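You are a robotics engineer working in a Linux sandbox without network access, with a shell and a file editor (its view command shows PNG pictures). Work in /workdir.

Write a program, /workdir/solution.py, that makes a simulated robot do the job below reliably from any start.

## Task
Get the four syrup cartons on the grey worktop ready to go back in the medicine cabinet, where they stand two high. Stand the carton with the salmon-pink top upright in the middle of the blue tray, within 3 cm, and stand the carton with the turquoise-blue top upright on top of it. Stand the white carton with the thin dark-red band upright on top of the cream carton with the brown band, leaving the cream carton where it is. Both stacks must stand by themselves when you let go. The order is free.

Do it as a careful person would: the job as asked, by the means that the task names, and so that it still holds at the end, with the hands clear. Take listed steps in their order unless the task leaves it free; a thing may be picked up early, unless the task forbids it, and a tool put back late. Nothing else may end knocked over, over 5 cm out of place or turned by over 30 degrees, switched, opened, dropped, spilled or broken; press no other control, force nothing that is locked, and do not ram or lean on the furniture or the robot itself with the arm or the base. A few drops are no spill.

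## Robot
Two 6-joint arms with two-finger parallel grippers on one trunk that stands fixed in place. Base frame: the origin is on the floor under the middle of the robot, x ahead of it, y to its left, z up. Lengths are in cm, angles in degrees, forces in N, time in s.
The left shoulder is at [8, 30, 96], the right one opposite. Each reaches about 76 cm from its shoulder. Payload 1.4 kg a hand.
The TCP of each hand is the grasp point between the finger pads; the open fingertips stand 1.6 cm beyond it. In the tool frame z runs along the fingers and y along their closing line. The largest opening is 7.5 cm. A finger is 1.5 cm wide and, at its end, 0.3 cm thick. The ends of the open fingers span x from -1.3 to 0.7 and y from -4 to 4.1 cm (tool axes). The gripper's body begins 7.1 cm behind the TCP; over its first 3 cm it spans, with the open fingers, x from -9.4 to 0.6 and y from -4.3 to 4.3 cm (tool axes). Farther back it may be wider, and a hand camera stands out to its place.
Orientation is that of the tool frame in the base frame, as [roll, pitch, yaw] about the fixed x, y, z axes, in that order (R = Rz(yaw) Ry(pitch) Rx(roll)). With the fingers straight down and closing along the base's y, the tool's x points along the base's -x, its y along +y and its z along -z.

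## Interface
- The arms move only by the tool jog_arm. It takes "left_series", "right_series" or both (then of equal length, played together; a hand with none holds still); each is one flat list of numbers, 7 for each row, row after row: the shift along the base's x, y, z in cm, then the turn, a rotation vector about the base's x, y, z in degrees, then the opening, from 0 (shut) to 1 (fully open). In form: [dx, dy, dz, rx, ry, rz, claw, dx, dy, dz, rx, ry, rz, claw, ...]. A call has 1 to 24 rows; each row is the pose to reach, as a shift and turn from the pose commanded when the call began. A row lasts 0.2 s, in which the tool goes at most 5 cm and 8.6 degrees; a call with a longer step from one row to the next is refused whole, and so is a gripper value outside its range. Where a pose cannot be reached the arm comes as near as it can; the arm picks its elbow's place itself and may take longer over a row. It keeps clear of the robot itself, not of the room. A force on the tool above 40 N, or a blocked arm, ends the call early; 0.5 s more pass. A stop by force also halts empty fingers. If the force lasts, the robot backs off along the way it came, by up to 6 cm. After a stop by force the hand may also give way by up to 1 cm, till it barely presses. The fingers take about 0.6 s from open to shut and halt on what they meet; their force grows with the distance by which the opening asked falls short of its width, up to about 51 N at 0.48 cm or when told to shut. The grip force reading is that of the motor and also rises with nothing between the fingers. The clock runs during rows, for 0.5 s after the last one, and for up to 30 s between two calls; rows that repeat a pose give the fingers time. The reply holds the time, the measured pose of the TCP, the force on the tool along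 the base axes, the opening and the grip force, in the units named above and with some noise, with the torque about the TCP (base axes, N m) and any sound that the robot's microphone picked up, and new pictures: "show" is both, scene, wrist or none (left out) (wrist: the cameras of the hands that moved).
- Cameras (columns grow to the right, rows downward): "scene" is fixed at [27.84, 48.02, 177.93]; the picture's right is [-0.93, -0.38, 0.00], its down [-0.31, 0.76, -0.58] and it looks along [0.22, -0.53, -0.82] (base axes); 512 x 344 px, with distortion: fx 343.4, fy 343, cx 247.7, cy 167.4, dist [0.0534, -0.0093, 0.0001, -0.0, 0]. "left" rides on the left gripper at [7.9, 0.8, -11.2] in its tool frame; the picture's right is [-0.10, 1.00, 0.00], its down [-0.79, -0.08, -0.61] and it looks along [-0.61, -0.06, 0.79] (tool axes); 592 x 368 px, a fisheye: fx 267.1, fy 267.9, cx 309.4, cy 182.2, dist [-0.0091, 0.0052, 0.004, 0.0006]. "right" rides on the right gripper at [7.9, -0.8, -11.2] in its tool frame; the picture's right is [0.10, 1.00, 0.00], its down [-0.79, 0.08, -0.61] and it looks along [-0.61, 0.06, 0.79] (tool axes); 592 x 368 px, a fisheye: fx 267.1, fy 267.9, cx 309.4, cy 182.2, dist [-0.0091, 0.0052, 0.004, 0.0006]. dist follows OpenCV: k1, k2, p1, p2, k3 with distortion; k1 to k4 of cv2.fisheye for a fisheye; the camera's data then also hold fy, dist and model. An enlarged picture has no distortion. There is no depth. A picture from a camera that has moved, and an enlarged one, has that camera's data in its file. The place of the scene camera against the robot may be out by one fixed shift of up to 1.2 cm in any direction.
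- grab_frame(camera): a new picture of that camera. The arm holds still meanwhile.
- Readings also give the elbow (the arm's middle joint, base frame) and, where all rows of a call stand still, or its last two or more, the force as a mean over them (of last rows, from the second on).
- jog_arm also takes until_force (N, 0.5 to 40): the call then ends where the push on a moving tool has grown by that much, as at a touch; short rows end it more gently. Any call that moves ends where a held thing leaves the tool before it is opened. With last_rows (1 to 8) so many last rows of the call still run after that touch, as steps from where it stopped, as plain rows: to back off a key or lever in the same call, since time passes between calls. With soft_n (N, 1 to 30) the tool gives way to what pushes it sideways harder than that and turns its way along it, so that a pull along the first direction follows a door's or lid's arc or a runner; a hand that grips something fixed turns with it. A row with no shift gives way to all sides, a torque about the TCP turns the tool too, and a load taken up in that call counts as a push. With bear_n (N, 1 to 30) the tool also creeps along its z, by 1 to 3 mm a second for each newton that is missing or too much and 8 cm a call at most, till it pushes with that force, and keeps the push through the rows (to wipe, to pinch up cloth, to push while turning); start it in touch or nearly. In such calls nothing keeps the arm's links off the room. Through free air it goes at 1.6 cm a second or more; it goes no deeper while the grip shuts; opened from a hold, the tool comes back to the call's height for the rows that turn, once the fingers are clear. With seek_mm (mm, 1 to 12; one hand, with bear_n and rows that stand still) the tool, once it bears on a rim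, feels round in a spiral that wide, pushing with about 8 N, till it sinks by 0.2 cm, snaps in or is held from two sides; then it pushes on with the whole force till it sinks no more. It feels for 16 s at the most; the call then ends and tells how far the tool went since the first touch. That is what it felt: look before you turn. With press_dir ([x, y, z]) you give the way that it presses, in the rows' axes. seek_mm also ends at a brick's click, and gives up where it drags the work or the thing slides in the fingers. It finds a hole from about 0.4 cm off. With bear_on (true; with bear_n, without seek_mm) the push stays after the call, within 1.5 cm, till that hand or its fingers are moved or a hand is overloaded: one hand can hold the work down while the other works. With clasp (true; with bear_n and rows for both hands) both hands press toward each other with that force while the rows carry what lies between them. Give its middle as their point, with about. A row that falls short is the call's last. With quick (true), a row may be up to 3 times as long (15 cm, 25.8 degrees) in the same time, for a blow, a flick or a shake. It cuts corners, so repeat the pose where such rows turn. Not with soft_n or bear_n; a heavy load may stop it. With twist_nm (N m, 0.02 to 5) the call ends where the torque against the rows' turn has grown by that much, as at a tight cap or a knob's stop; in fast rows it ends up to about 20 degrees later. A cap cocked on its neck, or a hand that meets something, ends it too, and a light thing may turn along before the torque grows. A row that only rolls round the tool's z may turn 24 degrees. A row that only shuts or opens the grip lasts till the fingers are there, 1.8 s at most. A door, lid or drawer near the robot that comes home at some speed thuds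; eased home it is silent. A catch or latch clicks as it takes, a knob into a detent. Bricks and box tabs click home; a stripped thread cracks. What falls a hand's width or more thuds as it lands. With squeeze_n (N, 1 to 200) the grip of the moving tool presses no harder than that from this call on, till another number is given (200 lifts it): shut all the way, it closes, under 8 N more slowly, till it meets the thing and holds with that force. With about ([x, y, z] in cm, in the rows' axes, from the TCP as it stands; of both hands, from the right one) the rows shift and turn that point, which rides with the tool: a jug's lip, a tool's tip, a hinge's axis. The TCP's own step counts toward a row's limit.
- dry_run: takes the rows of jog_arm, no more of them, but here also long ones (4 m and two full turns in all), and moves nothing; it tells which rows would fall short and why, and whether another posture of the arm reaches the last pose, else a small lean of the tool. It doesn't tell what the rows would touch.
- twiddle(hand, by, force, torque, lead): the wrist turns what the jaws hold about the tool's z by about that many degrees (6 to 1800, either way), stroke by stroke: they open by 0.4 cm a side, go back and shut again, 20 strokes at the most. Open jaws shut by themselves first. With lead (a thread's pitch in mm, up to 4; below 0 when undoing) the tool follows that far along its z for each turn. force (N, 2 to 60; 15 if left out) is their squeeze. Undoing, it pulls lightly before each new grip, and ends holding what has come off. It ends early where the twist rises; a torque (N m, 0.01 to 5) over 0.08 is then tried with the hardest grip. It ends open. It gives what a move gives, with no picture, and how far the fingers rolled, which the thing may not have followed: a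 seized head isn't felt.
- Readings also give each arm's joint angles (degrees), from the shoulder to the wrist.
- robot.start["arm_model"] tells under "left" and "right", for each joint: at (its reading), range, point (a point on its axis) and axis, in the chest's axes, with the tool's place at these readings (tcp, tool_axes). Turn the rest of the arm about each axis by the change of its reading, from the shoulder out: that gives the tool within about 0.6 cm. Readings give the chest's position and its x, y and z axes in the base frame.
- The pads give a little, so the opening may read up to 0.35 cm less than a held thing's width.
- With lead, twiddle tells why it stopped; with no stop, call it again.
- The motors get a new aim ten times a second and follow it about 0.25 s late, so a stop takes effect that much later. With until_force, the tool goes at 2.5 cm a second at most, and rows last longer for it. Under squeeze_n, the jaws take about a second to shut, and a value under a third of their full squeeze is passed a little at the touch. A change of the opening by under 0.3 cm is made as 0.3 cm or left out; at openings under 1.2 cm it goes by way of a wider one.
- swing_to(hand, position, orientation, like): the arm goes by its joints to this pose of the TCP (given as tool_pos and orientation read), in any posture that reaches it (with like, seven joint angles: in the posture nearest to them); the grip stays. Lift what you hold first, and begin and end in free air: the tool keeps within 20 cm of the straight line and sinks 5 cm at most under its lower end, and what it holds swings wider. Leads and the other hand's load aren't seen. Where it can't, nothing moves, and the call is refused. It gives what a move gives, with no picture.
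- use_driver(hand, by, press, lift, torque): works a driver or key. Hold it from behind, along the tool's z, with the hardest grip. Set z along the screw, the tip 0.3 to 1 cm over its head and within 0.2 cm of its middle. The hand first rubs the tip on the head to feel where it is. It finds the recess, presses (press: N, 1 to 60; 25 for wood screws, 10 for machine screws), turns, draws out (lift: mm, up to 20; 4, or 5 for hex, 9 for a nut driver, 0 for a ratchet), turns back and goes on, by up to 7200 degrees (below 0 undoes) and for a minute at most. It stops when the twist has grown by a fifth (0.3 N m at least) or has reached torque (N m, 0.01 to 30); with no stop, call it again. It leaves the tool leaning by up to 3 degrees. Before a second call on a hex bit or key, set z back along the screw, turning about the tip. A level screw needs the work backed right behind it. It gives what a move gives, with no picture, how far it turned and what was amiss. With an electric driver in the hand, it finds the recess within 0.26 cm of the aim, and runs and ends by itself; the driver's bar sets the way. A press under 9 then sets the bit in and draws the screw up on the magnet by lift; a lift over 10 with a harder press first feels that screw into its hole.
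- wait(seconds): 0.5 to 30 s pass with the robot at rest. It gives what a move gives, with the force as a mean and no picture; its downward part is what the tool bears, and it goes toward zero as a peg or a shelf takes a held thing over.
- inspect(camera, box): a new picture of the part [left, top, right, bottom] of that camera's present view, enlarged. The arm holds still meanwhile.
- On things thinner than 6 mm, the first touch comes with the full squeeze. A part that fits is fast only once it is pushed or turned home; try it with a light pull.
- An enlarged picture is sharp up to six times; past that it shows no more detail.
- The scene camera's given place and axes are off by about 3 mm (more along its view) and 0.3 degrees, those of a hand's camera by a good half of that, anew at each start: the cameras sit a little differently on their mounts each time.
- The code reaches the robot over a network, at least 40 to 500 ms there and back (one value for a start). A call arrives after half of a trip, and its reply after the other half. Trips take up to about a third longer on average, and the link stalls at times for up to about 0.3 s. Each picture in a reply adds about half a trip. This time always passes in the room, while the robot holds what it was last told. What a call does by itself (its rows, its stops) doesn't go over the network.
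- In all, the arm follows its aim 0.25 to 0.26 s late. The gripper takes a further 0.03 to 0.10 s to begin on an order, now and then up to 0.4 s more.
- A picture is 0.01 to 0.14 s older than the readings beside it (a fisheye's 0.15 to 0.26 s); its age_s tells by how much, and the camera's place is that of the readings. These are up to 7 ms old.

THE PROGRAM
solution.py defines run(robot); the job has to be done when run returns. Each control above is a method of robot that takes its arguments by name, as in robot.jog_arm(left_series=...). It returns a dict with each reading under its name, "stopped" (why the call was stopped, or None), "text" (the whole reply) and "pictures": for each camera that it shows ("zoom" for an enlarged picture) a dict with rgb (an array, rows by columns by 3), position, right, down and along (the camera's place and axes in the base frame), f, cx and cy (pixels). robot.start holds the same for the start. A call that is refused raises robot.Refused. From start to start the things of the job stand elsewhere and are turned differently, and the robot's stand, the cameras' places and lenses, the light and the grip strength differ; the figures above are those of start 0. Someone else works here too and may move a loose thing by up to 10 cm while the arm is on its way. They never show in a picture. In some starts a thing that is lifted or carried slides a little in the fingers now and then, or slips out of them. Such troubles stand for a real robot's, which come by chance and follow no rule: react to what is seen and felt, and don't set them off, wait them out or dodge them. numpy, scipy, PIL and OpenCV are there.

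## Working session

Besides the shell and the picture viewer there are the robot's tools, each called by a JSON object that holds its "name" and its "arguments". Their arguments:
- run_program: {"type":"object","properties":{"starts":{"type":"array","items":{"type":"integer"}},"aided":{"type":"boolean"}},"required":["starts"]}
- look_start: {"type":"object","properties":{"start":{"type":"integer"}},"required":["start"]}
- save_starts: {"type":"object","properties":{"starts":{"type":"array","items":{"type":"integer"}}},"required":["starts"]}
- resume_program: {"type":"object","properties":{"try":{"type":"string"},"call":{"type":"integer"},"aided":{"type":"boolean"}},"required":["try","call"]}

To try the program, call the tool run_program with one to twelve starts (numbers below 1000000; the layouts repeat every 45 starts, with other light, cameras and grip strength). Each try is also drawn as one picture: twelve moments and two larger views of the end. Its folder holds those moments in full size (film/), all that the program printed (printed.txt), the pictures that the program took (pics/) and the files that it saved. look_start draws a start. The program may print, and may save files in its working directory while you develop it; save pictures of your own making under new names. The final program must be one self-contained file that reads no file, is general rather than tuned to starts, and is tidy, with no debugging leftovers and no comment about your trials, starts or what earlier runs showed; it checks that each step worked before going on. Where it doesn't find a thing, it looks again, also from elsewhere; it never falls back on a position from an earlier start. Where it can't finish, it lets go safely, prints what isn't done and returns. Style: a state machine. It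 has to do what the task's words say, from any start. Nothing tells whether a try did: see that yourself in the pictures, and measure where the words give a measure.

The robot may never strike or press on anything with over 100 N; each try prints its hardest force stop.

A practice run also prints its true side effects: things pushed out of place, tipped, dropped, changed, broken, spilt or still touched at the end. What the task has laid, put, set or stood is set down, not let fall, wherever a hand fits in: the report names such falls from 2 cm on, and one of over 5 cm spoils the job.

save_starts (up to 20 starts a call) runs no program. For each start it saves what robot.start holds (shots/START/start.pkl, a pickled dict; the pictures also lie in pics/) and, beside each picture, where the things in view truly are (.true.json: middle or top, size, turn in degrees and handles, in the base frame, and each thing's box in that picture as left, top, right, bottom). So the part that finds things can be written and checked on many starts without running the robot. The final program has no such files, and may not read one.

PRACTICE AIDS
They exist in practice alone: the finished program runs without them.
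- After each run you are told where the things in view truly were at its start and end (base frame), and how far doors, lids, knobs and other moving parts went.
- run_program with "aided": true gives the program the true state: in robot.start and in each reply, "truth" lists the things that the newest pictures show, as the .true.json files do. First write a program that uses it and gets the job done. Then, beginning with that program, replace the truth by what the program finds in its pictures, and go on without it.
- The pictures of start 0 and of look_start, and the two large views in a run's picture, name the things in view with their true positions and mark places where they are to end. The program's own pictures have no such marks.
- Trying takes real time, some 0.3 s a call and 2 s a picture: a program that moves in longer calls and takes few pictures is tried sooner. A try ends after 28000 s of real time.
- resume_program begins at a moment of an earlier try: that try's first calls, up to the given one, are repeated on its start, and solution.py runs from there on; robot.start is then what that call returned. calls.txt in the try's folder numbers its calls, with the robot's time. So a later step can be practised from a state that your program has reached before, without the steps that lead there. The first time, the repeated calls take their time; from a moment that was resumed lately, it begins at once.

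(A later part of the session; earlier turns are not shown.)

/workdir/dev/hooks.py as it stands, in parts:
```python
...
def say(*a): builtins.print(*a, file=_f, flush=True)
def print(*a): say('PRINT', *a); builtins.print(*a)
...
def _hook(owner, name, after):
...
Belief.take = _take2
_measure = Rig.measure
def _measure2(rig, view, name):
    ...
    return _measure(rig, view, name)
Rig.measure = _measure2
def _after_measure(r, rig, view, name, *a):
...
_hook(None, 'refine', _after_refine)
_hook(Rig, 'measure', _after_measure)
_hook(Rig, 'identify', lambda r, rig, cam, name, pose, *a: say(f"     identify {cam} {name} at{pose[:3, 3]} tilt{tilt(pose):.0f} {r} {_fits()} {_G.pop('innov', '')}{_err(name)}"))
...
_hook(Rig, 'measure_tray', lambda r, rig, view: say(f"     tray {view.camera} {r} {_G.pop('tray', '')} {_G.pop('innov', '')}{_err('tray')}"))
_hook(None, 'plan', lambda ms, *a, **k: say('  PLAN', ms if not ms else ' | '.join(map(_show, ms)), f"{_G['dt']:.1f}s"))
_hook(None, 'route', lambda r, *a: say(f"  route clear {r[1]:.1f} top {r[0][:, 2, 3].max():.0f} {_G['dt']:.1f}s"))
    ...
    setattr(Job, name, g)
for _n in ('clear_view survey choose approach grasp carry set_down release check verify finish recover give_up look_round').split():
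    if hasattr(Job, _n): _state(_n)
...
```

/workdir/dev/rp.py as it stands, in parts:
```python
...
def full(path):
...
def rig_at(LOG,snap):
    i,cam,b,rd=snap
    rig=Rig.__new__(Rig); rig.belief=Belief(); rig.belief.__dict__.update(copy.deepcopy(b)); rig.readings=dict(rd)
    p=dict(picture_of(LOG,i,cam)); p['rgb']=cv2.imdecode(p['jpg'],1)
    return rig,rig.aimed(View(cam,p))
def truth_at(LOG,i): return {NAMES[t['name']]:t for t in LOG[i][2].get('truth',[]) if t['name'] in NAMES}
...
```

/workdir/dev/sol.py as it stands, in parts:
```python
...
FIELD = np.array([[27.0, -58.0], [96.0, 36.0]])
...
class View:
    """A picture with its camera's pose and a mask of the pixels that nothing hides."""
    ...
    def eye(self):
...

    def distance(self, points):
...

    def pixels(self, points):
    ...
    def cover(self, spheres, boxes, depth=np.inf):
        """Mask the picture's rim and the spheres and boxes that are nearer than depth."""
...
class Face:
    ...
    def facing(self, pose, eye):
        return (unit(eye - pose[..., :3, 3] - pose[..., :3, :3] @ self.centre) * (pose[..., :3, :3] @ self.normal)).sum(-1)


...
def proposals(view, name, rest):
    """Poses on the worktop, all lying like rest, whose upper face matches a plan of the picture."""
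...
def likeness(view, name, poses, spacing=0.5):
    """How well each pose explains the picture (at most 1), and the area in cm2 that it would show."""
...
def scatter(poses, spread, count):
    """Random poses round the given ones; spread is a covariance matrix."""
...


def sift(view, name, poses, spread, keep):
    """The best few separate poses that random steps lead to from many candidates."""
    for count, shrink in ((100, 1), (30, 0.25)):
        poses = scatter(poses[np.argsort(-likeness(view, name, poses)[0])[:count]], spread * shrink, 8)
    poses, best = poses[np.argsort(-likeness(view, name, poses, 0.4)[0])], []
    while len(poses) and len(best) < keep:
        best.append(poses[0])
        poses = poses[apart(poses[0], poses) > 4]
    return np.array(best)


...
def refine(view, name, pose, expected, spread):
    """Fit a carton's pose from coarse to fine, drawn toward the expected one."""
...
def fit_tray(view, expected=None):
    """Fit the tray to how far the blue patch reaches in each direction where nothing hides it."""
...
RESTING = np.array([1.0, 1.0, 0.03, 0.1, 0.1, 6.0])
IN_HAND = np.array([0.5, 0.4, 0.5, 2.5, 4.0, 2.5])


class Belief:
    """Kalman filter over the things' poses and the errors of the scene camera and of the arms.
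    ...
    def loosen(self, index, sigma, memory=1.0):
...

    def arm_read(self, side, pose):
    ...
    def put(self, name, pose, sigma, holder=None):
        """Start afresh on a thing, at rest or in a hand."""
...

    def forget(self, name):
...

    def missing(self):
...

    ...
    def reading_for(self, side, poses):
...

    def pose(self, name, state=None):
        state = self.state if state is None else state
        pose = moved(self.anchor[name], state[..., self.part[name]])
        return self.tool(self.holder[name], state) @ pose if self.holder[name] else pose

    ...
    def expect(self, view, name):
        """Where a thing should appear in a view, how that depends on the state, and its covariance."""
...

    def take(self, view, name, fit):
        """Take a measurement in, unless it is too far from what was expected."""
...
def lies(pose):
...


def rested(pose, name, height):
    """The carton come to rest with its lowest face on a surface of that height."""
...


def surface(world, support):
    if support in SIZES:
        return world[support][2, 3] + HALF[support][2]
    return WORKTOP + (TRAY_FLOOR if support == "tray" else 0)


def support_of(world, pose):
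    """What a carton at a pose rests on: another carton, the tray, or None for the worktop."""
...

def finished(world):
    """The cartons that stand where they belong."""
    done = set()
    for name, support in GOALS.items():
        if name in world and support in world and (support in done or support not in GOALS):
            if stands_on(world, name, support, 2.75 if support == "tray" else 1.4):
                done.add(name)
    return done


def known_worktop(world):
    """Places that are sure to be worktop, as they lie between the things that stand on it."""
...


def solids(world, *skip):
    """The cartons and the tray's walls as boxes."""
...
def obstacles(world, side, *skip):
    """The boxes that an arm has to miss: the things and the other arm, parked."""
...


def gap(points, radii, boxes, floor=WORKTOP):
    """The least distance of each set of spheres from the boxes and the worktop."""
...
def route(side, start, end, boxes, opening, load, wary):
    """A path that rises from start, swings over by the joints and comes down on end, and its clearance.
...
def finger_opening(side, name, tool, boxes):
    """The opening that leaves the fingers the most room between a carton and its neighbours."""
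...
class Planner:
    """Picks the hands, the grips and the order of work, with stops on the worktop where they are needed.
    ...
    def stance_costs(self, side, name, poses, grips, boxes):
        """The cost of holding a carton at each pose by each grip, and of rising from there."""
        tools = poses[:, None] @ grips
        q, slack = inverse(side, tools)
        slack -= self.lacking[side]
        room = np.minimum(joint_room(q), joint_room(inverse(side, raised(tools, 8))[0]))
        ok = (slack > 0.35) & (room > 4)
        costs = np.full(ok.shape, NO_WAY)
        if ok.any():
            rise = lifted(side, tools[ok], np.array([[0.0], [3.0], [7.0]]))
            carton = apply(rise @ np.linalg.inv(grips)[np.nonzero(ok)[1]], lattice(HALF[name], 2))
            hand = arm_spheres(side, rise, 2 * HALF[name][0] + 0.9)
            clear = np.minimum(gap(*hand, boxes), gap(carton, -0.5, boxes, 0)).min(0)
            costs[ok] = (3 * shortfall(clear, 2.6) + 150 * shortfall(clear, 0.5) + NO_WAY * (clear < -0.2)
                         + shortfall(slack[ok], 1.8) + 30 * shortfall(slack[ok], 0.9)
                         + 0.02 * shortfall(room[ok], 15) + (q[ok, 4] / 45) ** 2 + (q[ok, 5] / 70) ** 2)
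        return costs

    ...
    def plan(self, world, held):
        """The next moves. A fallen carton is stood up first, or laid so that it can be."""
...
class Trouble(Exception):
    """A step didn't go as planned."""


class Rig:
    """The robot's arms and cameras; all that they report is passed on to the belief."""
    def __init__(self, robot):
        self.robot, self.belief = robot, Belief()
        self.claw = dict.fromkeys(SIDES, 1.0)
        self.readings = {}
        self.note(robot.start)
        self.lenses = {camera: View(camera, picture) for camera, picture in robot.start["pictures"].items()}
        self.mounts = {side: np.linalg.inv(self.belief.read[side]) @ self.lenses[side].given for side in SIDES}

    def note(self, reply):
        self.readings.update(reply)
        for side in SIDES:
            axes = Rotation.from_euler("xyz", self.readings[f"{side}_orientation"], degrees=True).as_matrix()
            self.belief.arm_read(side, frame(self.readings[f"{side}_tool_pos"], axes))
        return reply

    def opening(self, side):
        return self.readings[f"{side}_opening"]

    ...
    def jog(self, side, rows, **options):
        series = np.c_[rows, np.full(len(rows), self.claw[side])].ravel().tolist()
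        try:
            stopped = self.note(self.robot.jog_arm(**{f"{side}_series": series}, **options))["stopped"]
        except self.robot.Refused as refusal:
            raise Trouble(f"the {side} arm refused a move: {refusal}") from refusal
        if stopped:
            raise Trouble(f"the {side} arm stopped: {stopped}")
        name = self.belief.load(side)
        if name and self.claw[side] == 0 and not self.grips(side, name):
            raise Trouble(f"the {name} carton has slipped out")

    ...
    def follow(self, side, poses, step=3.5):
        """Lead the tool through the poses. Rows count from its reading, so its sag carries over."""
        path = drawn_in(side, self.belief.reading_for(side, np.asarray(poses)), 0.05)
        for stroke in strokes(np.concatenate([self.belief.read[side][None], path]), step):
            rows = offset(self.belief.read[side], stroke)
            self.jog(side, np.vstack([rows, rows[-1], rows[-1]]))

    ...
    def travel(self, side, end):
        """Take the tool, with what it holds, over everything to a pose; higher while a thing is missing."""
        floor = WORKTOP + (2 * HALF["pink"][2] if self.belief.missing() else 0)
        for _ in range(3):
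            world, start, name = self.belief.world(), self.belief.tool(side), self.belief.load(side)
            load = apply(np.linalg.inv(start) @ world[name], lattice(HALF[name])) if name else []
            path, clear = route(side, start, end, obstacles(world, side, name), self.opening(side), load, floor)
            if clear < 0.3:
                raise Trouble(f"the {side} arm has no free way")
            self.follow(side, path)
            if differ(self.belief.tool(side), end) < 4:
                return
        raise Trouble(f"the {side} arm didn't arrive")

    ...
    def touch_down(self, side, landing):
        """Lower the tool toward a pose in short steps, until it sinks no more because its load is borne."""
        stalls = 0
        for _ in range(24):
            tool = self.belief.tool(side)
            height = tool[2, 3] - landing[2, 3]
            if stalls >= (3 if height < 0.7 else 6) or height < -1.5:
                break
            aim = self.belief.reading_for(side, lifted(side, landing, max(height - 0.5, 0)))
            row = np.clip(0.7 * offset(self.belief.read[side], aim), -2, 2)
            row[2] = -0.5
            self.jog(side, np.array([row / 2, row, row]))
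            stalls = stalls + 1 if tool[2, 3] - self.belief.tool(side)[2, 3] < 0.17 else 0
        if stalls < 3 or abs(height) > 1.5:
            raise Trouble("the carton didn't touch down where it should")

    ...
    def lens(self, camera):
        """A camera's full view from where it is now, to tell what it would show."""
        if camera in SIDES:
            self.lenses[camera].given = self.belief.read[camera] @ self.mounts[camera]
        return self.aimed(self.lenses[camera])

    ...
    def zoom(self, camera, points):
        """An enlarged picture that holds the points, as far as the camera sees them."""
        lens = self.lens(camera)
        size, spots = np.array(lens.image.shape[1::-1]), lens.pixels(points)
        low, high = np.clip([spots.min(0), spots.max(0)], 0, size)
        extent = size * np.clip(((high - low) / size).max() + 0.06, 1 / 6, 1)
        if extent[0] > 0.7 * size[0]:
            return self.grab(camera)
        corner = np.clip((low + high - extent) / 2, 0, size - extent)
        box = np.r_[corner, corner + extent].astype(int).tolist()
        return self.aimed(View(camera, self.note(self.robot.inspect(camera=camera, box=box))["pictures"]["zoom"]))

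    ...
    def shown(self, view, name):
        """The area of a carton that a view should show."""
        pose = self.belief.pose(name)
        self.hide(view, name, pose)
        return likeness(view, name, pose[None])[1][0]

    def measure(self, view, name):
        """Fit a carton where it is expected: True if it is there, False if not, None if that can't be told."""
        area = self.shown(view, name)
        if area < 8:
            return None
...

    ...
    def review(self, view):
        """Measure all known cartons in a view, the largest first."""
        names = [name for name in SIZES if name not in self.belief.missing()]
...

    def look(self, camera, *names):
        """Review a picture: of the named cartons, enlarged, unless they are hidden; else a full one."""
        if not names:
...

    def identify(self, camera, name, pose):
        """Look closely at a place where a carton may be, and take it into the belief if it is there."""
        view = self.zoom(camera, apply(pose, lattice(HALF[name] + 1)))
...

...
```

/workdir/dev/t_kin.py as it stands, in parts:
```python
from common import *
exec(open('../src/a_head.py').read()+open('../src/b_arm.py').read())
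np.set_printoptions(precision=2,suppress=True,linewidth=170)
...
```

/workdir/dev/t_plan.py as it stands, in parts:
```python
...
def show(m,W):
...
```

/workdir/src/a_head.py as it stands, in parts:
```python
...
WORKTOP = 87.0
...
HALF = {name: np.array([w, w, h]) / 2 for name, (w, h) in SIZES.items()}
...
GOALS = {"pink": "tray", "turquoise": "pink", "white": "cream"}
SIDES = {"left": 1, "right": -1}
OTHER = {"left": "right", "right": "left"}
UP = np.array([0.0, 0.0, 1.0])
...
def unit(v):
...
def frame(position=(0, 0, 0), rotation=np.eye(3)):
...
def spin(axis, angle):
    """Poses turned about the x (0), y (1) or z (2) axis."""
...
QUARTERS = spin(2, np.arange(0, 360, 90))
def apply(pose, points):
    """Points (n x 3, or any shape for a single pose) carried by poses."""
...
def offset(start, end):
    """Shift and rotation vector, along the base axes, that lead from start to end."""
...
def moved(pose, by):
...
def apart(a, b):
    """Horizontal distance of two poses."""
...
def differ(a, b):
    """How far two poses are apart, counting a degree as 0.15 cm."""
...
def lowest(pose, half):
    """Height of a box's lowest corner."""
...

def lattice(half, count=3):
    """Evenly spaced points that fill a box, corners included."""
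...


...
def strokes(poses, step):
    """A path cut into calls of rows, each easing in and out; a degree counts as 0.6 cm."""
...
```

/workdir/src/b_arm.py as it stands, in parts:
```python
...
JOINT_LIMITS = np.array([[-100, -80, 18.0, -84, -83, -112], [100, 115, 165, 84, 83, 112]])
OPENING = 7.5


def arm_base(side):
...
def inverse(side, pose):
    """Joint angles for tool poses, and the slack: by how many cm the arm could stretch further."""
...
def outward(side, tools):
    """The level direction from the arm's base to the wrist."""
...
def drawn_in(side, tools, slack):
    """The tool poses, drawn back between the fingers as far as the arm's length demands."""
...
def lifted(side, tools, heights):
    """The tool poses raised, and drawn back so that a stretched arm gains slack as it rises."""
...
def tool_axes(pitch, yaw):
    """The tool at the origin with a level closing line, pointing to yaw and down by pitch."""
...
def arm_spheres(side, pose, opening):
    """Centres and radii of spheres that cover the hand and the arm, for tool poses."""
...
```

```bash
cd /workdir/src && cat > f_rig.py <<'EOF'


# ---------------------------------------------------------------- moving and looking

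SQUEEZE = 20
PARKED = {side: frame([27, 30 * sign, 112]) @ tool_axes(32, -28 * sign) for side, sign in SIDES.items()}
LOOKOUTS = {side: frame([35, 22 * sign, 118]) @ tool_axes([62, 80], -20 * sign) for side, sign in SIDES.items()}
STANDING, LYING = np.eye(4)[None], spin(1, 90) @ QUARTERS


class Trouble(Exception):
    """A step didn't go as planned."""


class Arms:
    """The robot's arms; all that they report is passed on to the belief."""

    def __init__(self, robot, belief):
        self.robot, self.belief = robot, belief
        self.claw = dict.fromkeys(SIDES, 1.0)
        self.readings = {}
        self.note(robot.start)

    def note(self, reply):
        self.readings.update(reply)
        for side in SIDES:
            axes = Rotation.from_euler("xyz", self.readings[f"{side}_orientation"], degrees=True).as_matrix()
            self.belief.arm_read(side, frame(self.readings[f"{side}_tool_pos"], axes))
        return reply

    def opening(self, side):
        return self.readings[f"{side}_opening"]

    def grips(self, side, name):
        return self.claw[side] == 0 and abs(self.opening(side) - 2 * HALF[name][0]) < 0.7

    def jog(self, side, rows, **options):
        series = np.c_[rows, np.full(len(rows), self.claw[side])].ravel().tolist()
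        try:
            stopped = self.note(self.robot.jog_arm(**{f"{side}_series": series}, **options))["stopped"]
        except self.robot.Refused as refusal:
            raise Trouble(f"the {side} arm refused a move: {refusal}") from refusal
        if stopped:
            raise Trouble(f"the {side} arm stopped: {stopped}")
        name = self.belief.load(side)
        if name and self.claw[side] == 0 and not self.grips(side, name):
            raise Trouble(f"the {name} carton has slipped out")

    def set_fingers(self, side, opening):
        self.claw[side] = min(opening / OPENING, 1.0)
        self.jog(side, np.zeros((4, 6)), squeeze_n=SQUEEZE)
        if opening and self.opening(side) < opening - 0.6:
            self.jog(side, np.zeros((4, 6)))
        if self.opening(side) < opening - 0.6:
            raise Trouble(f"the {side} fingers didn't open")

    def follow(self, side, poses, step=3.5):
        """Lead the tool through the poses. Rows count from its reading, so its sag carries over."""
        path = drawn_in(side, self.belief.reading_for(side, np.asarray(poses)), LEAST_SLACK)
        for stroke in strokes(np.concatenate([self.belief.read[side][None], path]), step):
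            rows = offset(self.belief.read[side], stroke)
            self.jog(side, np.vstack([rows, rows[-1], rows[-1]]))

    def settle(self, side, pose, low, high, within):
        """Take up what the soft joints leave of a move: get onto the way down to a pose, between two heights."""
        for _ in range(3):
            tool = self.belief.tool(side)
            aim = lifted(side, pose, np.clip(tool[2, 3] - pose[2, 3], low, high))
            if differ(tool, aim) > within:
                self.follow(side, [aim], 1.0)

    def rise(self, side, height):
        start, risen = self.belief.tool(side), 0
        for _ in range(3):
            self.follow(side, lifted(side, start, np.linspace(max(risen, 0), height, 5)[1:]), 1.5)
            risen = self.belief.tool(side)[2, 3] - start[2, 3]
            if risen > 0.55 * height:
                return
        raise Trouble(f"the {side} arm didn't rise")

    def travel(self, side, end):
        """Take the tool, with what it holds, over everything to a pose."""
        for _ in range(3):
            world, start, name = self.belief.world(), self.belief.tool(side), self.belief.load(side)
            load = apply(np.linalg.inv(start) @ world[name], lattice(HALF[name])) if name else []
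            wary = not name or self.belief.missing()
            path, clear = route(side, start, end, obstacles(world, side, name), self.opening(side), load, wary)
            if clear < -0.3:
                raise Trouble(f"the {side} arm has no free way")
            self.follow(side, path)
            if differ(self.belief.tool(side), end) < 4:
                return
        raise Trouble(f"the {side} arm didn't arrive")

    def park(self, *sides):
        """Take those of the hands that are empty out of the way."""
        for side in sides:
            if not self.belief.load(side) and differ(self.belief.tool(side), PARKED[side]) > 6:
                self.travel(side, PARKED[side])

    def steered(self, side, row):
        """A row changed so that a nearly stretched arm neither locks nor bends, which would make it sag."""
        read = self.belief.read[side]
        now, then = inverse(side, np.array([read, moved(read, row)]))[1]
        wanted = np.clip(then, min(now, LEAST_SLACK), now if now < 2 else np.inf)
        return row + np.r_[(then - wanted) * outward(side, read), 0, 0, 0]

    def touch_down(self, side, landing):
        """Lower the tool toward a pose in short steps, until it sinks no more because its load is borne."""
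        idle = 0
        for _ in range(30):
            tool = self.belief.tool(side)
            height = tool[2, 3] - landing[2, 3]
            if idle > np.clip(0.7 + 1.5 * height, 0.7, 3.5) or height < -1:
                return
            step = np.clip(height / 3, 0.5, 1)
            row = np.array([0, 0, -step, 0, 0, 0])
            if height > (1 if idle else 0.2):
                aim = self.belief.reading_for(side, lifted(side, landing, max(height - step, 0)))
                row += np.clip(0.7 * offset(self.belief.read[side], aim), -2, 2) * [1, 1, 0, 1, 1, 1]
                row = self.steered(side, row)
            self.jog(side, np.array([row / 2, row, row]))
            idle = idle + step if tool[2, 3] - self.belief.tool(side)[2, 3] < step / 3 else 0


class Eyes:
    """The robot's cameras; what they show of the things is passed on to the belief."""

    def __init__(self, arms):
        self.arms, self.robot, self.belief = arms, arms.robot, arms.belief
        self.lenses = {camera: View(camera, picture) for camera, picture in self.robot.start["pictures"].items()}
        self.mounts = {side: np.linalg.inv(self.belief.read[side]) @ self.lenses[side].given for side in SIDES}

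    def aimed(self, view):
        view.pose = self.belief.camera(view)
        return view

    def lens(self, camera):
        """A camera's full view from where it is now, to tell what it would show."""
        if camera in SIDES:
            self.lenses[camera].given = self.belief.read[camera] @ self.mounts[camera]
        return self.aimed(self.lenses[camera])

    def grab(self, camera):
        reply = self.arms.note(self.robot.grab_frame(camera=camera))
        return self.aimed(View(camera, reply["pictures"][camera]))

    def zoom(self, camera, points):
        """An enlarged picture that holds the points, as far as the camera sees them."""
        lens = self.lens(camera)
        size, spots = np.array(lens.image.shape[1::-1]), lens.pixels(points)
        low, high = np.clip([spots.min(0), spots.max(0)], 0, size)
        extent = size * np.clip(((high - low) / size).max() + 0.06, 1 / 6, 1)
        if extent[0] > 0.7 * size[0]:
            return self.grab(camera)
        corner = np.clip((low + high - extent) / 2, 0, size - extent)
        box = np.r_[corner, corner + extent].astype(int).tolist()
        reply = self.arms.note(self.robot.inspect(camera=camera, box=box))
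        return self.aimed(View(camera, reply["pictures"]["zoom"]))

    def outline(self, names):
        return np.concatenate([apply(self.belief.pose(name), lattice(HALF[name])) for name in names])

    def hide(self, view, spared, depth=np.inf):
        """Mask in a view the arms and the things, but for the spared ones, that are nearer than depth."""
        arms = [arm_spheres(side, self.belief.tool(side), self.arms.opening(side)) for side in SIDES]
        world = {name: pose for name, pose in self.belief.world().items() if name not in spared}
        self.aimed(view).cover(arms, solids(world), depth)

    def shown(self, view, name):
        """The area of a carton that a view should show."""
        pose = self.belief.pose(name)
        self.hide(view, [name], view.distance(pose[:3, 3]))
        return likeness(view, name, pose[None])[1][0]

    def measure(self, view, name):
        """Fit a carton where it is expected: True if it is there, False if not, None if that can't be told."""
        area, held = self.shown(view, name), self.belief.holder[name]
        if area < 8:
            return None
        expected, jacobian, spread = self.belief.expect(view, name)
        spread += np.diag([0.1, 0.1, 0.1, 1, 1, 1]) ** 2
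        fit = refine(view, name, expected, expected, 2 * spread)
        if fit.quality < (0.6 if held else 0.45):
            if held:
                slides = jacobian[:, self.belief.part[name]] * SLIDING
                spread += slides @ slides.T
            start = sift(view, name, scatter(expected[None], 2 * spread, 1500), spread / 8)
            fit = max(fit, refine(view, name, start, expected, 2 * spread), key=lambda fit: fit.quality * fit.area)
        if fit.quality < 0.28 or fit.area < 4:
            return False if area > 14 else None
        if self.belief.take(view, name, fit):
            return True
        if held and fit.quality > 0.45:
            self.belief.loosen(self.belief.part[name], SLIDING)
            return self.belief.take(view, name, fit)
        return False

    def measure_tray(self, view):
        self.hide(view, ["tray"])
        fit = fit_tray(view, self.belief.world().get("tray"))
        if fit is None or fit.quality < 0.7:
            return None
        if "tray" in self.belief.missing():
            self.belief.put("tray", fit.pose, RESTING)
        return self.belief.take(view, "tray", fit)

    def review(self, view):
        """Measure all known cartons in a view, the largest first."""
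        names = [name for name in SIZES if name not in self.belief.missing()]
        return {name: self.measure(view, name) for name in sorted(names, key=lambda name: -self.shown(view, name))}

    def look(self, camera, *names):
        """Review a picture: of the named cartons, enlarged, unless they are hidden; else a full one."""
        if not names:
            return self.review(self.grab(camera))
        if max(self.shown(self.lens(camera), name) for name in names) < 8:
            return {}
        return self.review(self.zoom(camera, self.outline(names)))

    def overview(self):
        view = self.grab("scene") if self.belief.missing() else self.zoom("scene", self.outline(HALF))
        return {**self.review(view), "tray": self.measure_tray(view)}

    def identify(self, camera, name, pose):
        """Look closely at a place where a carton may be, and take it into the belief if it is there."""
        view = self.zoom(camera, apply(pose, lattice(HALF[name] + 1)))
        self.hide(view, [name], view.distance(pose[:3, 3]))
        spread = np.diag([0.6, 0.6, 0.3, 0.5, 0.5, 8]) ** 2
        postures = (pose @ spin(0, [0, 180] if lies(pose) else [0])[:, None] @ QUARTERS).reshape(-1, 1, 4, 4)
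        starts = [sift(view, name, scatter(posture, spread, 300), spread / 8) for posture in postures]
        fit = max((refine(view, name, start, start, spread) for start in starts), key=lambda fit: fit.area)
        if fit.quality < 0.45 or fit.area < 12:
            return False
        world = self.belief.world()
        rest = rested(fit.pose, name, surface(world, support_of(world, fit.pose)))
        self.belief.put(name, rest, RESTING * [2, 2, 1, 1, 1, 1])
        if not self.belief.take(view, name, fit):
            self.belief.forget(name)
        return name not in self.belief.missing()

    def find(self, view, name, postures):
        """Search a view for a carton that rests on the worktop or in the tray, or stands on another carton."""
        self.hide(view, HALF)
        world = {other: pose for other, pose in self.belief.world().items() if not self.belief.holder[other]}
        poses = np.concatenate([proposals(view, name, rested(posture, name, WORKTOP)) for posture in postures])
        poses = poses[gap(poses[:, None, :3, 3] * [1, 1, 0] + UP * (WORKTOP + 3), 0, solids(world), 0) > 1.2]
        tops = [frame([*world[other][:2, 3], surface(world, other) + HALF[name][2]]) @ spin(2, np.arange(0, 360, 6))
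                for other in SIZES if other in world]
        return any(self.identify(view.camera, name, pose)
                   for pose in candidates(view, name, np.concatenate([poses, *tops])))

    def search(self, view, postures):
        """Search a view for all that is missing; True if nothing is missing any more."""
        whole = view.camera == "scene" or self.belief.missing() == ["tray"]
        if whole and "tray" in self.belief.missing():
            self.measure_tray(view)
        for name in SIZES:
            if name in self.belief.missing():
                self.find(view, name, postures)
        if whole and "tray" in self.belief.missing():
            self.measure_tray(view)
        return not self.belief.missing()
EOF
cat > g_job.py <<'EOF'


# ---------------------------------------------------------------- the state machine

MOST_SETBACKS = 14
MOST_GRASPS = 16
HOVER = 5.0


class Job:
    """Each state is a method that does one step, checks it, and returns the next state.

    clear_view -> survey (-> look_closer -> look_round) -> choose
    choose -> approach -> grasp -> choose -> carry -> set_down -> release -> choose
    choose -> verify -> report
    any failed check -> recover -> survey
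    nothing left to try -> give_up (-> put_back -> carry ...) -> report
    """

    def __init__(self, robot):
        self.belief = Belief()
        self.arms = Arms(robot, self.belief)
        self.eyes = Eyes(self.arms)
        self.move = self.origin = self.planned = self.worktop = None
        self.setbacks = self.grasps = 0

    def run(self):
        state = self.clear_view
        while state:
            try:
                state = state()
            except Trouble as trouble:
                print(f"Setback: {trouble}.")
                self.setbacks += 1
                state = self.recover if self.setbacks < MOST_SETBACKS + 4 else self.report

    # ------------------------------------------------------------ what the states share

    def holding(self):
        return self.move is not None and self.belief.load(self.move.side) is not None

    def gripping_pose(self):
        return self.belief.pose(self.move.name) @ self.move.grip

    def measured_grip(self):
        return np.linalg.inv(self.belief.pose(self.move.name)) @ self.belief.tool(self.move.side)

    def landing_pose(self):
        """The tool's pose at the planned target, kept in its place on the support as that is now seen."""
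        target, support = self.move.target, self.move.support
        if support:
            target = frame(offset(self.planned[support], self.belief.pose(support))[:3]) @ target
        return target @ self.measured_grip()

    def free_opening(self, tool):
        name, side = self.move.name, self.move.side
        return finger_opening(side, name, tool, obstacles(self.belief.world(), side, name))

    def look_at_work(self):
        """Review the carton that is being moved, and the one it goes on, with all three cameras."""
        names = [name for name in (self.move.name, self.move.support) if name in SIZES]
        return [self.eyes.look(self.move.side), self.eyes.look("scene", *names),
                self.eyes.look(OTHER[self.move.side], *names)]

    def forget_gone(self, *reviews):
        """Forget the things that a picture misses and none shows in place, and name them."""
        gone = [name for name in HALF if any(review.get(name) is False for review in reviews)
                and not any(review.get(name) for review in reviews) and not self.belief.holder[name]]
        gone = [name for name in gone if name == "tray" or not self.eyes.look("scene", name).get(name)]
        for name in gone:
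            self.belief.forget(name)
        return gone

    def check_places(self, *reviews):
        if gone := self.forget_gone(*reviews):
            raise Trouble(f"no longer in place: {', '.join(gone)}")

    # ------------------------------------------------------------ finding the things

    def clear_view(self):
        for side in SIDES:
            x, y, z = self.belief.read[side][:3, 3]
            self.arms.follow(side, [frame([x, y, max(z, 102)]) @ tool_axes(84, 0), PARKED[side]])
        return self.survey

    def survey(self):
        for camera in ("scene", *SIDES):
            view = self.eyes.grab(camera)
            self.forget_gone(self.eyes.review(view))
            self.eyes.search(view, STANDING)
        return self.look_closer if self.belief.missing() else self.choose

    def look_closer(self):
        self.arms.park(*SIDES)
        for postures in (STANDING, LYING):
            if self.eyes.search(self.eyes.grab("scene"), postures):
                return self.choose
        for corner in product(*np.linspace(*FIELD, 5)[1::2].T):
            tile = np.r_[corner, WORKTOP + 5] + lattice(np.r_[(FIELD[1] - FIELD[0]) / 4, 5], 2)
            if self.eyes.search(self.eyes.zoom("scene", tile), [*STANDING, *LYING]):
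                return self.choose
        return self.look_round

    def look_round(self):
        for side in SIDES:
            for lookout in [] if self.belief.load(side) else LOOKOUTS[side]:
                self.arms.travel(side, lookout)
                view = self.eyes.grab(side)
                self.eyes.review(view)
                if self.eyes.search(view, [*STANDING, *LYING]):
                    return self.choose
            self.arms.park(side)
        print(f"Not found: {', '.join(self.belief.missing())}.")
        return self.put_back if self.holding() else self.give_up

    # ------------------------------------------------------------ moving the cartons

    def choose(self):
        world = self.planned = self.belief.world()
        if self.setbacks >= MOST_SETBACKS or self.grasps > MOST_GRASPS:
            return self.give_up
        if self.belief.missing():
            return self.survey
        if self.holding():
            self.move.grip = self.measured_grip()
        elif len(finished(world)) == len(GOALS):
            return self.verify
        if self.worktop is None:
            self.worktop = known_worktop(world)
        planner = Planner(self.worktop, {side: self.belief.lacking(side) for side in SIDES})
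        moves = planner.plan(world, self.move if self.holding() else None)
        if not moves:
            print("There is no way to go on.")
            return self.give_up
        self.move = moves[0]
        self.arms.park(OTHER[self.move.side])
        return self.carry if self.holding() else self.approach

    def approach(self):
        name, side = self.move.name, self.move.side
        depth = highest(self.belief.pose(name), HALF[name]) - self.gripping_pose()[2, 3]
        self.arms.travel(side, lifted(side, self.gripping_pose(), depth + HOVER))
        self.check_places(*self.look_at_work(), self.eyes.overview())
        self.arms.set_fingers(side, self.free_opening(self.gripping_pose()))
        self.arms.settle(side, self.gripping_pose(), depth + 2, depth + 3.5, 0.5)
        self.check_places(self.eyes.look(side))
        self.arms.settle(side, self.gripping_pose(), depth + 1, depth + 3.5, 0.3)
        height = self.belief.tool(side)[2, 3] - self.gripping_pose()[2, 3]
        self.arms.follow(side, lifted(side, self.gripping_pose(), np.linspace(height, 0, 5)[1:]), 1.2)
        return self.grasp

    def grasp(self):
        name, side = self.move.name, self.move.side
        self.check_places(self.eyes.look(side))
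        self.arms.settle(side, self.gripping_pose(), -0.5, 0.2, 0.5)
        self.grasps += 1
        self.arms.set_fingers(side, 0)
        if not self.arms.grips(side, name):
            raise Trouble(f"the fingers didn't close on the {name} carton")
        self.origin = self.belief.pose(name)
        self.belief.put(name, self.origin, IN_HAND, side)
        self.arms.rise(side, 3.5)
        self.eyes.look(side)
        return self.choose

    def carry(self):
        name, side = self.move.name, self.move.side
        self.arms.travel(side, lifted(side, self.landing_pose(), HOVER))
        self.belief.loosen(self.belief.part[name], IN_HAND)
        self.check_places(*self.look_at_work(), self.eyes.overview())
        return self.set_down

    def set_down(self):
        name, side = self.move.name, self.move.side
        self.arms.settle(side, self.landing_pose(), HOVER - 2, HOVER + 1, 0.5)
        self.arms.touch_down(side, self.landing_pose())
        self.belief.loosen(self.belief.part[name], IN_HAND / 2)
        self.check_places(*self.look_at_work(), self.eyes.overview())
        if not would_stand(self.belief.world(), name, self.move.support):
            raise Trouble(f"the {name} carton didn't touch down where it should")
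        return self.release

    def release(self):
        name, side = self.move.name, self.move.side
        world = self.belief.world()
        self.arms.set_fingers(side, self.free_opening(self.belief.tool(side)))
        rest = rested(world[name], name, surface(world, support_of(world, world[name])))
        self.belief.put(name, rest, RESTING * 0.7)
        self.eyes.look(side)
        self.arms.rise(side, 7)
        self.check_places(*self.look_at_work())
        if self.move.support and name not in finished(self.belief.world()):
            raise Trouble(f"the {name} carton doesn't stand where it should")
        return self.choose

    def verify(self):
        self.arms.park(*SIDES)
        reviews = [self.eyes.look(camera, name, GOALS[name])
                   for camera in ("scene", *SIDES) for name in ("turquoise", "white")]
        self.check_places(*reviews, self.eyes.overview())
        if len(finished(self.belief.world())) < len(GOALS):
            raise Trouble("a carton is out of place")
        return self.report

    # ------------------------------------------------------------ when something goes wrong

    def recover(self):
        if self.move:
            name, side = self.move.name, self.move.side
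            if self.holding() and not self.arms.grips(side, name):
                self.belief.forget(name)
            if self.arms.claw[side] == 0 and not self.holding():
                self.arms.set_fingers(side, max(2 * HALF[name][0], self.arms.opening(side)) + 1.2)
            if not self.hand_is_clear():
                self.arms.rise(side, HOVER)
        return self.survey

    def hand_is_clear(self):
        name, side = self.move.name, self.move.side
        world = self.belief.world()
        if self.holding():
            return gap(apply(world[name], lattice(HALF[name])), 0, solids(world, name)) > 2
        hand = arm_spheres(side, self.belief.tool(side), self.arms.opening(side))
        return gap(*hand, solids(world), WORKTOP + 2 * HALF[name][2]) > 2

    def put_back(self):
        self.move.target, self.move.support = self.origin, None
        return self.carry

    def give_up(self):
        self.setbacks = max(self.setbacks, MOST_SETBACKS)
        if self.holding():
            return self.put_back
        self.arms.park(*SIDES)
        return self.report

    def report(self):
        world = {name: pose for name, pose in self.belief.world().items() if not self.belief.holder[name]}
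        undone = [f"{name} on {support}" for name, support in GOALS.items() if name not in finished(world)]
        print(f"Not done: {', '.join(undone)}." if undone else "Both stacks stand.")


def run(robot):
    Job(robot).run()
EOF
python - <<'EOF'
import re
def sub(f,a,b):
    s=open(f).read(); assert s.count(a)==1,(f,a,s.count(a)); open(f,'w').write(s.replace(a,b))
sub('a_head.py','''def lattice(half''','''def highest(pose, half):
    return 2 * pose[..., 2, 3] - lowest(pose, half)


def lattice(half''')
sub('b_arm.py','OPENING = 7.5\n','OPENING = 7.5\nLEAST_SLACK = 0.35\n')
sub('e_plan.py','(slack > 0.35)','(slack > LEAST_SLACK)')
sub('e_plan.py','''        return world[support][2, 3] + HALF[support][2]''','''        return highest(world[support], HALF[support])''')
sub('e_plan.py','''def finished(world):''','''def would_stand(world, name, support):
    """Whether a held carton is borne, and would come to rest in its place if it were let go."""
    pose = world[name]
    height = surface(world, support or support_of(world, pose))
    rest = rested(pose, name, height)
    if abs(lowest(pose, HALF[name]) - height) > 0.9 or np.linalg.norm(offset(pose, rest)[3:]) > 15:
        return False
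    if support in SIZES:
        return apart(rest, world[support]) < 1 and apart(pose, world[support]) < 1.7
    return support is None or apart(rest, world[support]) < 2.7


def finished(world):''')
sub('c_vision.py','''def sift(view, name, poses, spread, keep):
    """The best few separate poses that random steps lead to from many candidates."""
    for count, shrink in ((100, 1), (30, 0.25)):
        poses = scatter(poses[np.argsort(-likeness(view, name, poses)[0])[:count]], spread * shrink, 8)
    poses, best = poses[np.argsort(-likeness(view, name, poses, 0.4)[0])], []
    while len(poses) and len(best) < keep:
        best.append(poses[0])
        poses = poses[apart(poses[0], poses) > 4]
    return np.array(best)
''','''def sift(view, name, poses, spread):
    """The best pose that random steps lead to from many."""
    for count, shrink in ((100, 1), (30, 0.25)):
        poses = scatter(poses[np.argsort(-likeness(view, name, poses)[0])[:count]], spread * shrink, 8)
    return poses[likeness(view, name, poses, 0.4)[0].argmax()]


def candidates(view, name, poses):
    """The likeliest few poses at separate places."""
    scores = likeness(view, name, poses)[0]
    poses, best = poses[np.argsort(-scores)[:np.sum(scores > 0.12)]], []
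    while len(poses) and len(best) < 8:
        best.append(poses[0])
        poses = poses[np.linalg.norm(poses[:, :3, 3] - poses[0, :3, 3], axis=1) > 3.5]
    return best
''')
sub('c_vision.py','''        return (unit(eye - pose[..., :3, 3] - pose[..., :3, :3] @ self.centre) * (pose[..., :3, :3] @ self.normal)).sum(-1)
''','''        axes = pose[..., :3, :3]
        return (unit(eye - pose[..., :3, 3] - axes @ self.centre) * (axes @ self.normal)).sum(-1)
''')
sub('d_belief.py','''IN_HAND = np.array([0.5, 0.4, 0.5, 2.5, 4.0, 2.5])
''','''IN_HAND = np.array([0.5, 0.4, 0.5, 2.5, 4.0, 2.5])
SLIDING = np.array([1.5, 0.2, 1.5, 2.0, 6.0, 2.0])
''')
sub('d_belief.py','''    def pose(self, name, state=None):''','''    def lacking(self, side):
        """How much less slack the stretched arm has by its readings than by its true pose."""
        pose = drawn_in(side, frame(arm_base(side) + [80, 0, 10]) @ tool_axes(7, 0), 0.8)
        return inverse(side, pose)[1] - inverse(side, self.reading_for(side, pose))[1]

    def pose(self, name, state=None):''')
h='../dev/hooks.py'
s=open(h).read()
s=s.replace('_measure = Rig.measure','_measure = Eyes.measure').replace('Rig.measure = _measure2','Eyes.measure = _measure2').replace('_hook(Rig,','_hook(Eyes,').replace('rig.readings','rig.arms.readings')
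s=s.replace("_hook(None, 'plan', lambda ms, *a, **k: say('  PLAN', ms if not ms else ' | '.join(map(_show, ms)), f\"{_G['dt']:.1f}s\"))","_hook(Planner, 'plan', lambda ms, p, *a, **k: say('  PLAN', ms if not ms else ' | '.join(map(_show, ms)), f\"{_G['dt']:.1f}s\", np.array(list(p.lacking.values()))))")
s=s.replace("check verify finish recover give_up look_round","verify recover give_up look_round look_closer put_back report")
open(h,'w').write(s)
EOF
cd ../dev && sed -i 's/rig=Rig.__new__(Rig); rig.belief=Belief();/rig=Eyes.__new__(Eyes); rig.arms=Arms.__new__(Arms); rig.belief=Belief();/; s/rig.readings=dict(rd)/rig.arms.readings=dict(rd)/' rp.py && python build.py hooks.py && python -m pyflakes sol.py 2>&1 | head; python - <<'EOF'
import sys; sys.path.insert(0,'/workdir/dev')
from rp import *
LOG,FITS,SNAP=full('015_start33')
for s in SNAP:
    if s[0] in (60,):
        rig,v=rig_at(LOG,s)
        for n in SIZES:
            if rig.belief.holder.get(n):
                t=truth_at(LOG,s[0]); print(n,rig.belief.pose(n)[:3,3],t.get(n,{}).get('centre')); r=rig.measure(v,n); print(r,rig.belief.pose(n)[:3,3])
EOF
```

```text
1706 lines
python3.13: No module named pyflakes
white [ 45.21  -1.34 108.75] [45.4, -1.2, 105.6]
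True [ 45.19  -1.29 105.73]
```

{"name": "run_program", "arguments": {"starts": [15,12,90,91,120,123,133,108], "aided": true}}

```text
start 15: the program ran to its end; ended at 165 s after 133 calls; force stops 0; side effects: none; picture: runs/017_start15/film.png
truly, at the start (base frame, cm): vitamin C syrup carton middle [48.9, -13.5, 92.7], turned 84.0 degrees; blue stock tray top [81.1, -9.0, 87.3], turned -59.0 degrees; multivitamin carton middle [51.3, -33.2, 92.5], turned 172.0 degrees; allergy syrup carton middle [61.8, 15.3, 92.3], turned 29.0 degrees; cough syrup carton middle [49.2, 1.1, 92.3], turned -36.0 degrees
truly, at the end (base frame, cm): vitamin C syrup carton middle [79.1, -9.4, 93.1], turned 106.0 degrees; blue stock tray top [81.1, -9.0, 87.3], turned -59.0 degrees; multivitamin carton middle [78.9, -9.3, 104.3], turned -164.0 degrees; allergy syrup carton middle [49.5, 0.9, 103.0], turned -36.0 degrees; cough syrup carton middle [49.2, 1.1, 92.3], turned -36.0 degrees
truly, parts that move: top supply chest drawer slides from 0 (shut) to 445 (open) mm: 0 at the start, 0 to 0 on the way, 0 at the end; second supply chest drawer slides from 0 (shut) to 445 (open) mm: 0 at the start, 0 to 0 on the way, 0 at the end
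Both stacks stand.

start 12: the program ran to its end; ended at 345 s after 185 calls; force stops 0; side effects: none; picture: runs/017_start12/film.png
truly, at the start (base frame, cm): vitamin C syrup carton middle [52.6, 2.4, 92.7], turned 30.0 degrees; blue stock tray top [79.6, 6.1, 87.3], turned -180.0 degrees; multivitamin carton middle [50.6, -12.7, 92.5], turned -89.0 degrees; allergy syrup carton middle [54.3, 12.5, 92.3], turned 15.0 degrees; cough syrup carton middle [44.4, 1.1, 92.3], turned 90.0 degrees; top supply chest drawer middle [64.2, -5.0, 74.4], slid to 0.0 (shut 0.0, open 44.5); second supply chest drawer middle [64.2, -5.0, 60.9], slid to 0.0 (shut 0.0, open 44.5)
truly, at the end (base frame, cm): vitamin C syrup carton middle [78.7, 6.4, 93.1], turned 72.0 degrees; blue stock tray top [79.6, 6.1, 87.3], turned -180.0 degrees; multivitamin carton middle [78.7, 6.8, 104.3], turned -108.0 degrees; allergy syrup carton middle [44.6, 1.1, 103.0], turned 0.0 degrees; cough syrup carton middle [44.4, 1.1, 92.3], turned 90.0 degrees
truly, parts that move: top supply chest drawer slides from 0 (shut) to 445 (open) mm: 0 at the start, 0 to 0 on the way, 0 at the end; second supply chest drawer slides from 0 (shut) to 445 (open) mm: 0 at the start, 0 to 0 on the way, 0 at the end
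Both stacks stand.

start 90: the program ran to its end; ended at 179 s after 144 calls; force stops 0; side effects: none; picture: runs/017_start90/film.png
truly, at the start (base frame, cm): vitamin C syrup carton middle [55.6, -17.0, 92.7], turned -153.0 degrees; blue stock tray top [81.3, -9.5, 87.3], turned -91.0 degrees; multivitamin carton middle [65.0, -26.6, 92.5], turned 149.0 degrees; allergy syrup carton middle [59.7, 12.5, 92.3], turned -118.0 degrees; cough syrup carton middle [49.5, -1.4, 92.3], turned 161.0 degrees; top supply chest drawer middle [69.2, -10.0, 74.4], slid to 0.0 (shut 0.0, open 44.5)
truly, at the end (base frame, cm): vitamin C syrup carton middle [80.1, -9.5, 93.1], turned -177.0 degrees; blue stock tray top [81.4, -9.5, 87.3], turned -91.0 degrees; multivitamin carton middle [80.4, -9.5, 104.3], turned -165.0 degrees; allergy syrup carton middle [49.7, -1.5, 103.0], turned -109.0 degrees; cough syrup carton middle [49.5, -1.4, 92.3], turned 161.0 degrees
truly, parts that move: top supply chest drawer slides from 0 (shut) to 445 (open) mm: 0 at the start, 0 to 0 on the way, 0 at the end; second supply chest drawer slides from 0 (shut) to 445 (open) mm: 0 at the start, 0 to 0 on the way, 0 at the end
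Both stacks stand.

start 91: the program ran to its end; ended at 174 s after 100 calls; force stops 0; side effects: vitc tipped; vitc was dropped, not set down; vitamin C syrup carton was let fall 12 cm into its place; picture: runs/017_start91/film.png
truly, at the start (base frame, cm): vitamin C syrup carton middle [57.3, -12.4, 92.7], turned 67.0 degrees; blue stock tray top [82.8, -17.7, 87.3], turned 171.0 degrees; multivitamin carton middle [64.7, -36.3, 92.5], turned -48.0 degrees; allergy syrup carton middle [53.8, 16.1, 92.3], turned -104.0 degrees; cough syrup carton middle [59.2, -3.6, 92.3], turned 62.0 degrees; top supply chest drawer middle [64.2, -10.0, 74.4], slid to 0.0 (shut 0.0, open 44.5); second supply chest drawer middle [64.2, -10.0, 60.9], slid to 0.0 (shut 0.0, open 44.5); blue stock tray middle [82.8, -17.7, 89.5], turned 171.0 degrees
truly, at the end (base frame, cm): vitamin C syrup carton middle [65.7, -15.9, 89.2], turned 88.0 degrees; blue stock tray top [82.8, -17.7, 87.3], turned 171.0 degrees; multivitamin carton middle [64.7, -36.3, 92.5], turned -48.0 degrees; allergy syrup carton middle [59.8, -4.1, 103.0], turned -117.0 degrees; cough syrup carton middle [59.2, -3.6, 92.3], turned 62.0 degrees
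truly, parts that move: top supply chest drawer slides from 0 (shut) to 445 (open) mm: 0 at the start, 0 to 0 on the way, 0 at the end; second supply chest drawer slides from 0 (shut) to 445 (open) mm: 0 at the start, 0 to 0 on the way, 0 at the end
Setback: the right arm stopped: stopped in row 15 (right hand): the held thing left the tool; the commanded pose is now the measured one.
There is no way to go on.
Not done: pink on tray, turquoise on pink.

start 120: the program ran to its end; ended at 181 s after 143 calls; force stops 0; side effects: none; picture: runs/017_start120/film.png
truly, at the start (base frame, cm): vitamin C syrup carton middle [50.7, -2.3, 92.7], turned -5.0 degrees; blue stock tray top [79.9, 6.2, 87.3], turned 154.0 degrees; multivitamin carton middle [53.1, -13.9, 92.5], turned 37.0 degrees; allergy syrup carton middle [52.9, 19.7, 92.3], turned 155.0 degrees; cough syrup carton middle [44.7, 12.8, 92.3], turned -33.0 degrees; top supply chest drawer middle [64.2, -5.0, 74.4], slid to 0.0 (shut 0.0, open 44.5); second supply chest drawer middle [64.2, -5.0, 60.9], slid to 0.0 (shut 0.0, open 44.5)
truly, at the end (base frame, cm): vitamin C syrup carton middle [78.5, 6.8, 93.1], turned -19.0 degrees; blue stock tray top [79.9, 6.2, 87.3], turned 154.0 degrees; multivitamin carton middle [78.3, 7.0, 104.3], turned 72.0 degrees; allergy syrup carton middle [44.8, 12.6, 103.0], turned 147.0 degrees; cough syrup carton middle [44.7, 12.8, 92.3], turned -33.0 degrees
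truly, parts that move: top supply chest drawer slides from 0 (shut) to 445 (open) mm: 0 at the start, 0 to 0 on the way, 0 at the end; second supply chest drawer slides from 0 (shut) to 445 (open) mm: 0 at the start, 0 to 0 on the way, 0 at the end
Both stacks stand.

start 123: the program ran to its end; ended at 250 s after 182 calls; force stops 0; side effects: none; picture: runs/017_start123/film.png
truly, at the start (base frame, cm): vitamin C syrup carton middle [55.1, -1.4, 92.7], turned -47.0 degrees; blue stock tray top [81.1, -11.5, 87.3], turned 163.0 degrees; multivitamin carton middle [56.0, -17.9, 92.5], turned 24.0 degrees; allergy syrup carton middle [49.5, 15.6, 92.3], turned 69.0 degrees; cough syrup carton middle [45.2, -1.2, 92.3], turned -116.0 degrees; top supply chest drawer middle [64.2, -5.0, 74.4], slid to 0.0 (shut 0.0, open 44.5); second supply chest drawer middle [64.2, -5.0, 60.9], slid to 0.0 (shut 0.0, open 44.5)
truly, at the end (base frame, cm): vitamin C syrup carton middle [80.2, -11.9, 93.1], turned -76.0 degrees; multivitamin carton middle [80.5, -11.5, 104.3], turned 14.0 degrees; allergy syrup carton middle [45.6, -1.6, 103.0], turned 64.0 degrees; cough syrup carton middle [45.2, -1.2, 92.3], turned -116.0 degrees
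truly, parts that move: top supply chest drawer slides from 0 (shut) to 445 (open) mm: 0 at the start, 0 to 0 on the way, 0 at the end; second supply chest drawer slides from 0 (shut) to 445 (open) mm: 0 at the start, 0 to 0 on the way, 0 at the end
Both stacks stand.

start 133: the program ran to its end; ended at 218 s after 147 calls; force stops 0; side effects: none; picture: runs/017_start133/film.png
truly, at the start (base frame, cm): vitamin C syrup carton middle [53.8, -18.6, 92.7], turned 48.0 degrees; blue stock tray top [78.1, -2.7, 87.3], turned 66.0 degrees; multivitamin carton middle [48.4, -25.9, 92.5], turned -161.0 degrees; allergy syrup carton middle [53.9, 12.6, 92.3], turned -151.0 degrees; cough syrup carton middle [49.0, -6.3, 92.3], turned 139.0 degrees; top supply chest drawer middle [64.2, -5.0, 74.4], slid to 0.0 (shut 0.0, open 44.5)
truly, at the end (base frame, cm): vitamin C syrup carton middle [77.9, -2.7, 93.1], turned 122.0 degrees; blue stock tray top [78.2, -2.7, 87.3], turned 66.0 degrees; multivitamin carton middle [77.8, -2.6, 104.3], turned -160.0 degrees; allergy syrup carton middle [49.3, -6.1, 103.0], turned -131.0 degrees; cough syrup carton middle [49.0, -6.3, 92.3], turned 139.0 degrees
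truly, parts that move: top supply chest drawer slides from 0 (shut) to 445 (open) mm: 0 at the start, 0 to 0 on the way, 0 at the end; second supply chest drawer slides from 0 (shut) to 445 (open) mm: 0 at the start, 0 to 0 on the way, 0 at the end
Both stacks stand.

start 108: the program ran to its end; ended at 173 s after 138 calls; force stops 0; side effects: none; picture: runs/017_start108/film.png
truly, at the start (base frame, cm): vitamin C syrup carton middle [49.3, -18.0, 92.7], turned 126.0 degrees; blue stock tray top [80.4, -10.0, 87.3], turned 180.0 degrees; multivitamin carton middle [75.2, -29.8, 92.5], turned 87.0 degrees; allergy syrup carton middle [51.6, -1.8, 92.3], turned 16.0 degrees; cough syrup carton middle [62.8, 2.3, 92.3], turned -139.0 degrees; top supply chest drawer middle [59.2, -10.0, 74.4], slid to 0.0 (shut 0.0, open 44.5); second supply chest drawer middle [59.2, -10.0, 60.9], slid to 0.0 (shut 0.0, open 44.5)
truly, at the end (base frame, cm): vitamin C syrup carton middle [79.1, -10.1, 93.1], turned 105.0 degrees; blue stock tray top [80.4, -10.0, 87.3], turned -180.0 degrees; multivitamin carton middle [79.4, -10.1, 104.3], turned 105.0 degrees; allergy syrup carton middle [63.4, 2.3, 103.0], turned 41.0 degrees; cough syrup carton middle [62.8, 2.3, 92.3], turned -139.0 degrees
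truly, parts that move: top supply chest drawer slides from 0 (shut) to 445 (open) mm: 0 at the start, 0 to 0 on the way, 0 at the end; second supply chest drawer slides from 0 (shut) to 445 (open) mm: 0 at the start, 0 to 0 on the way, 0 at the end
Both stacks stand.
```

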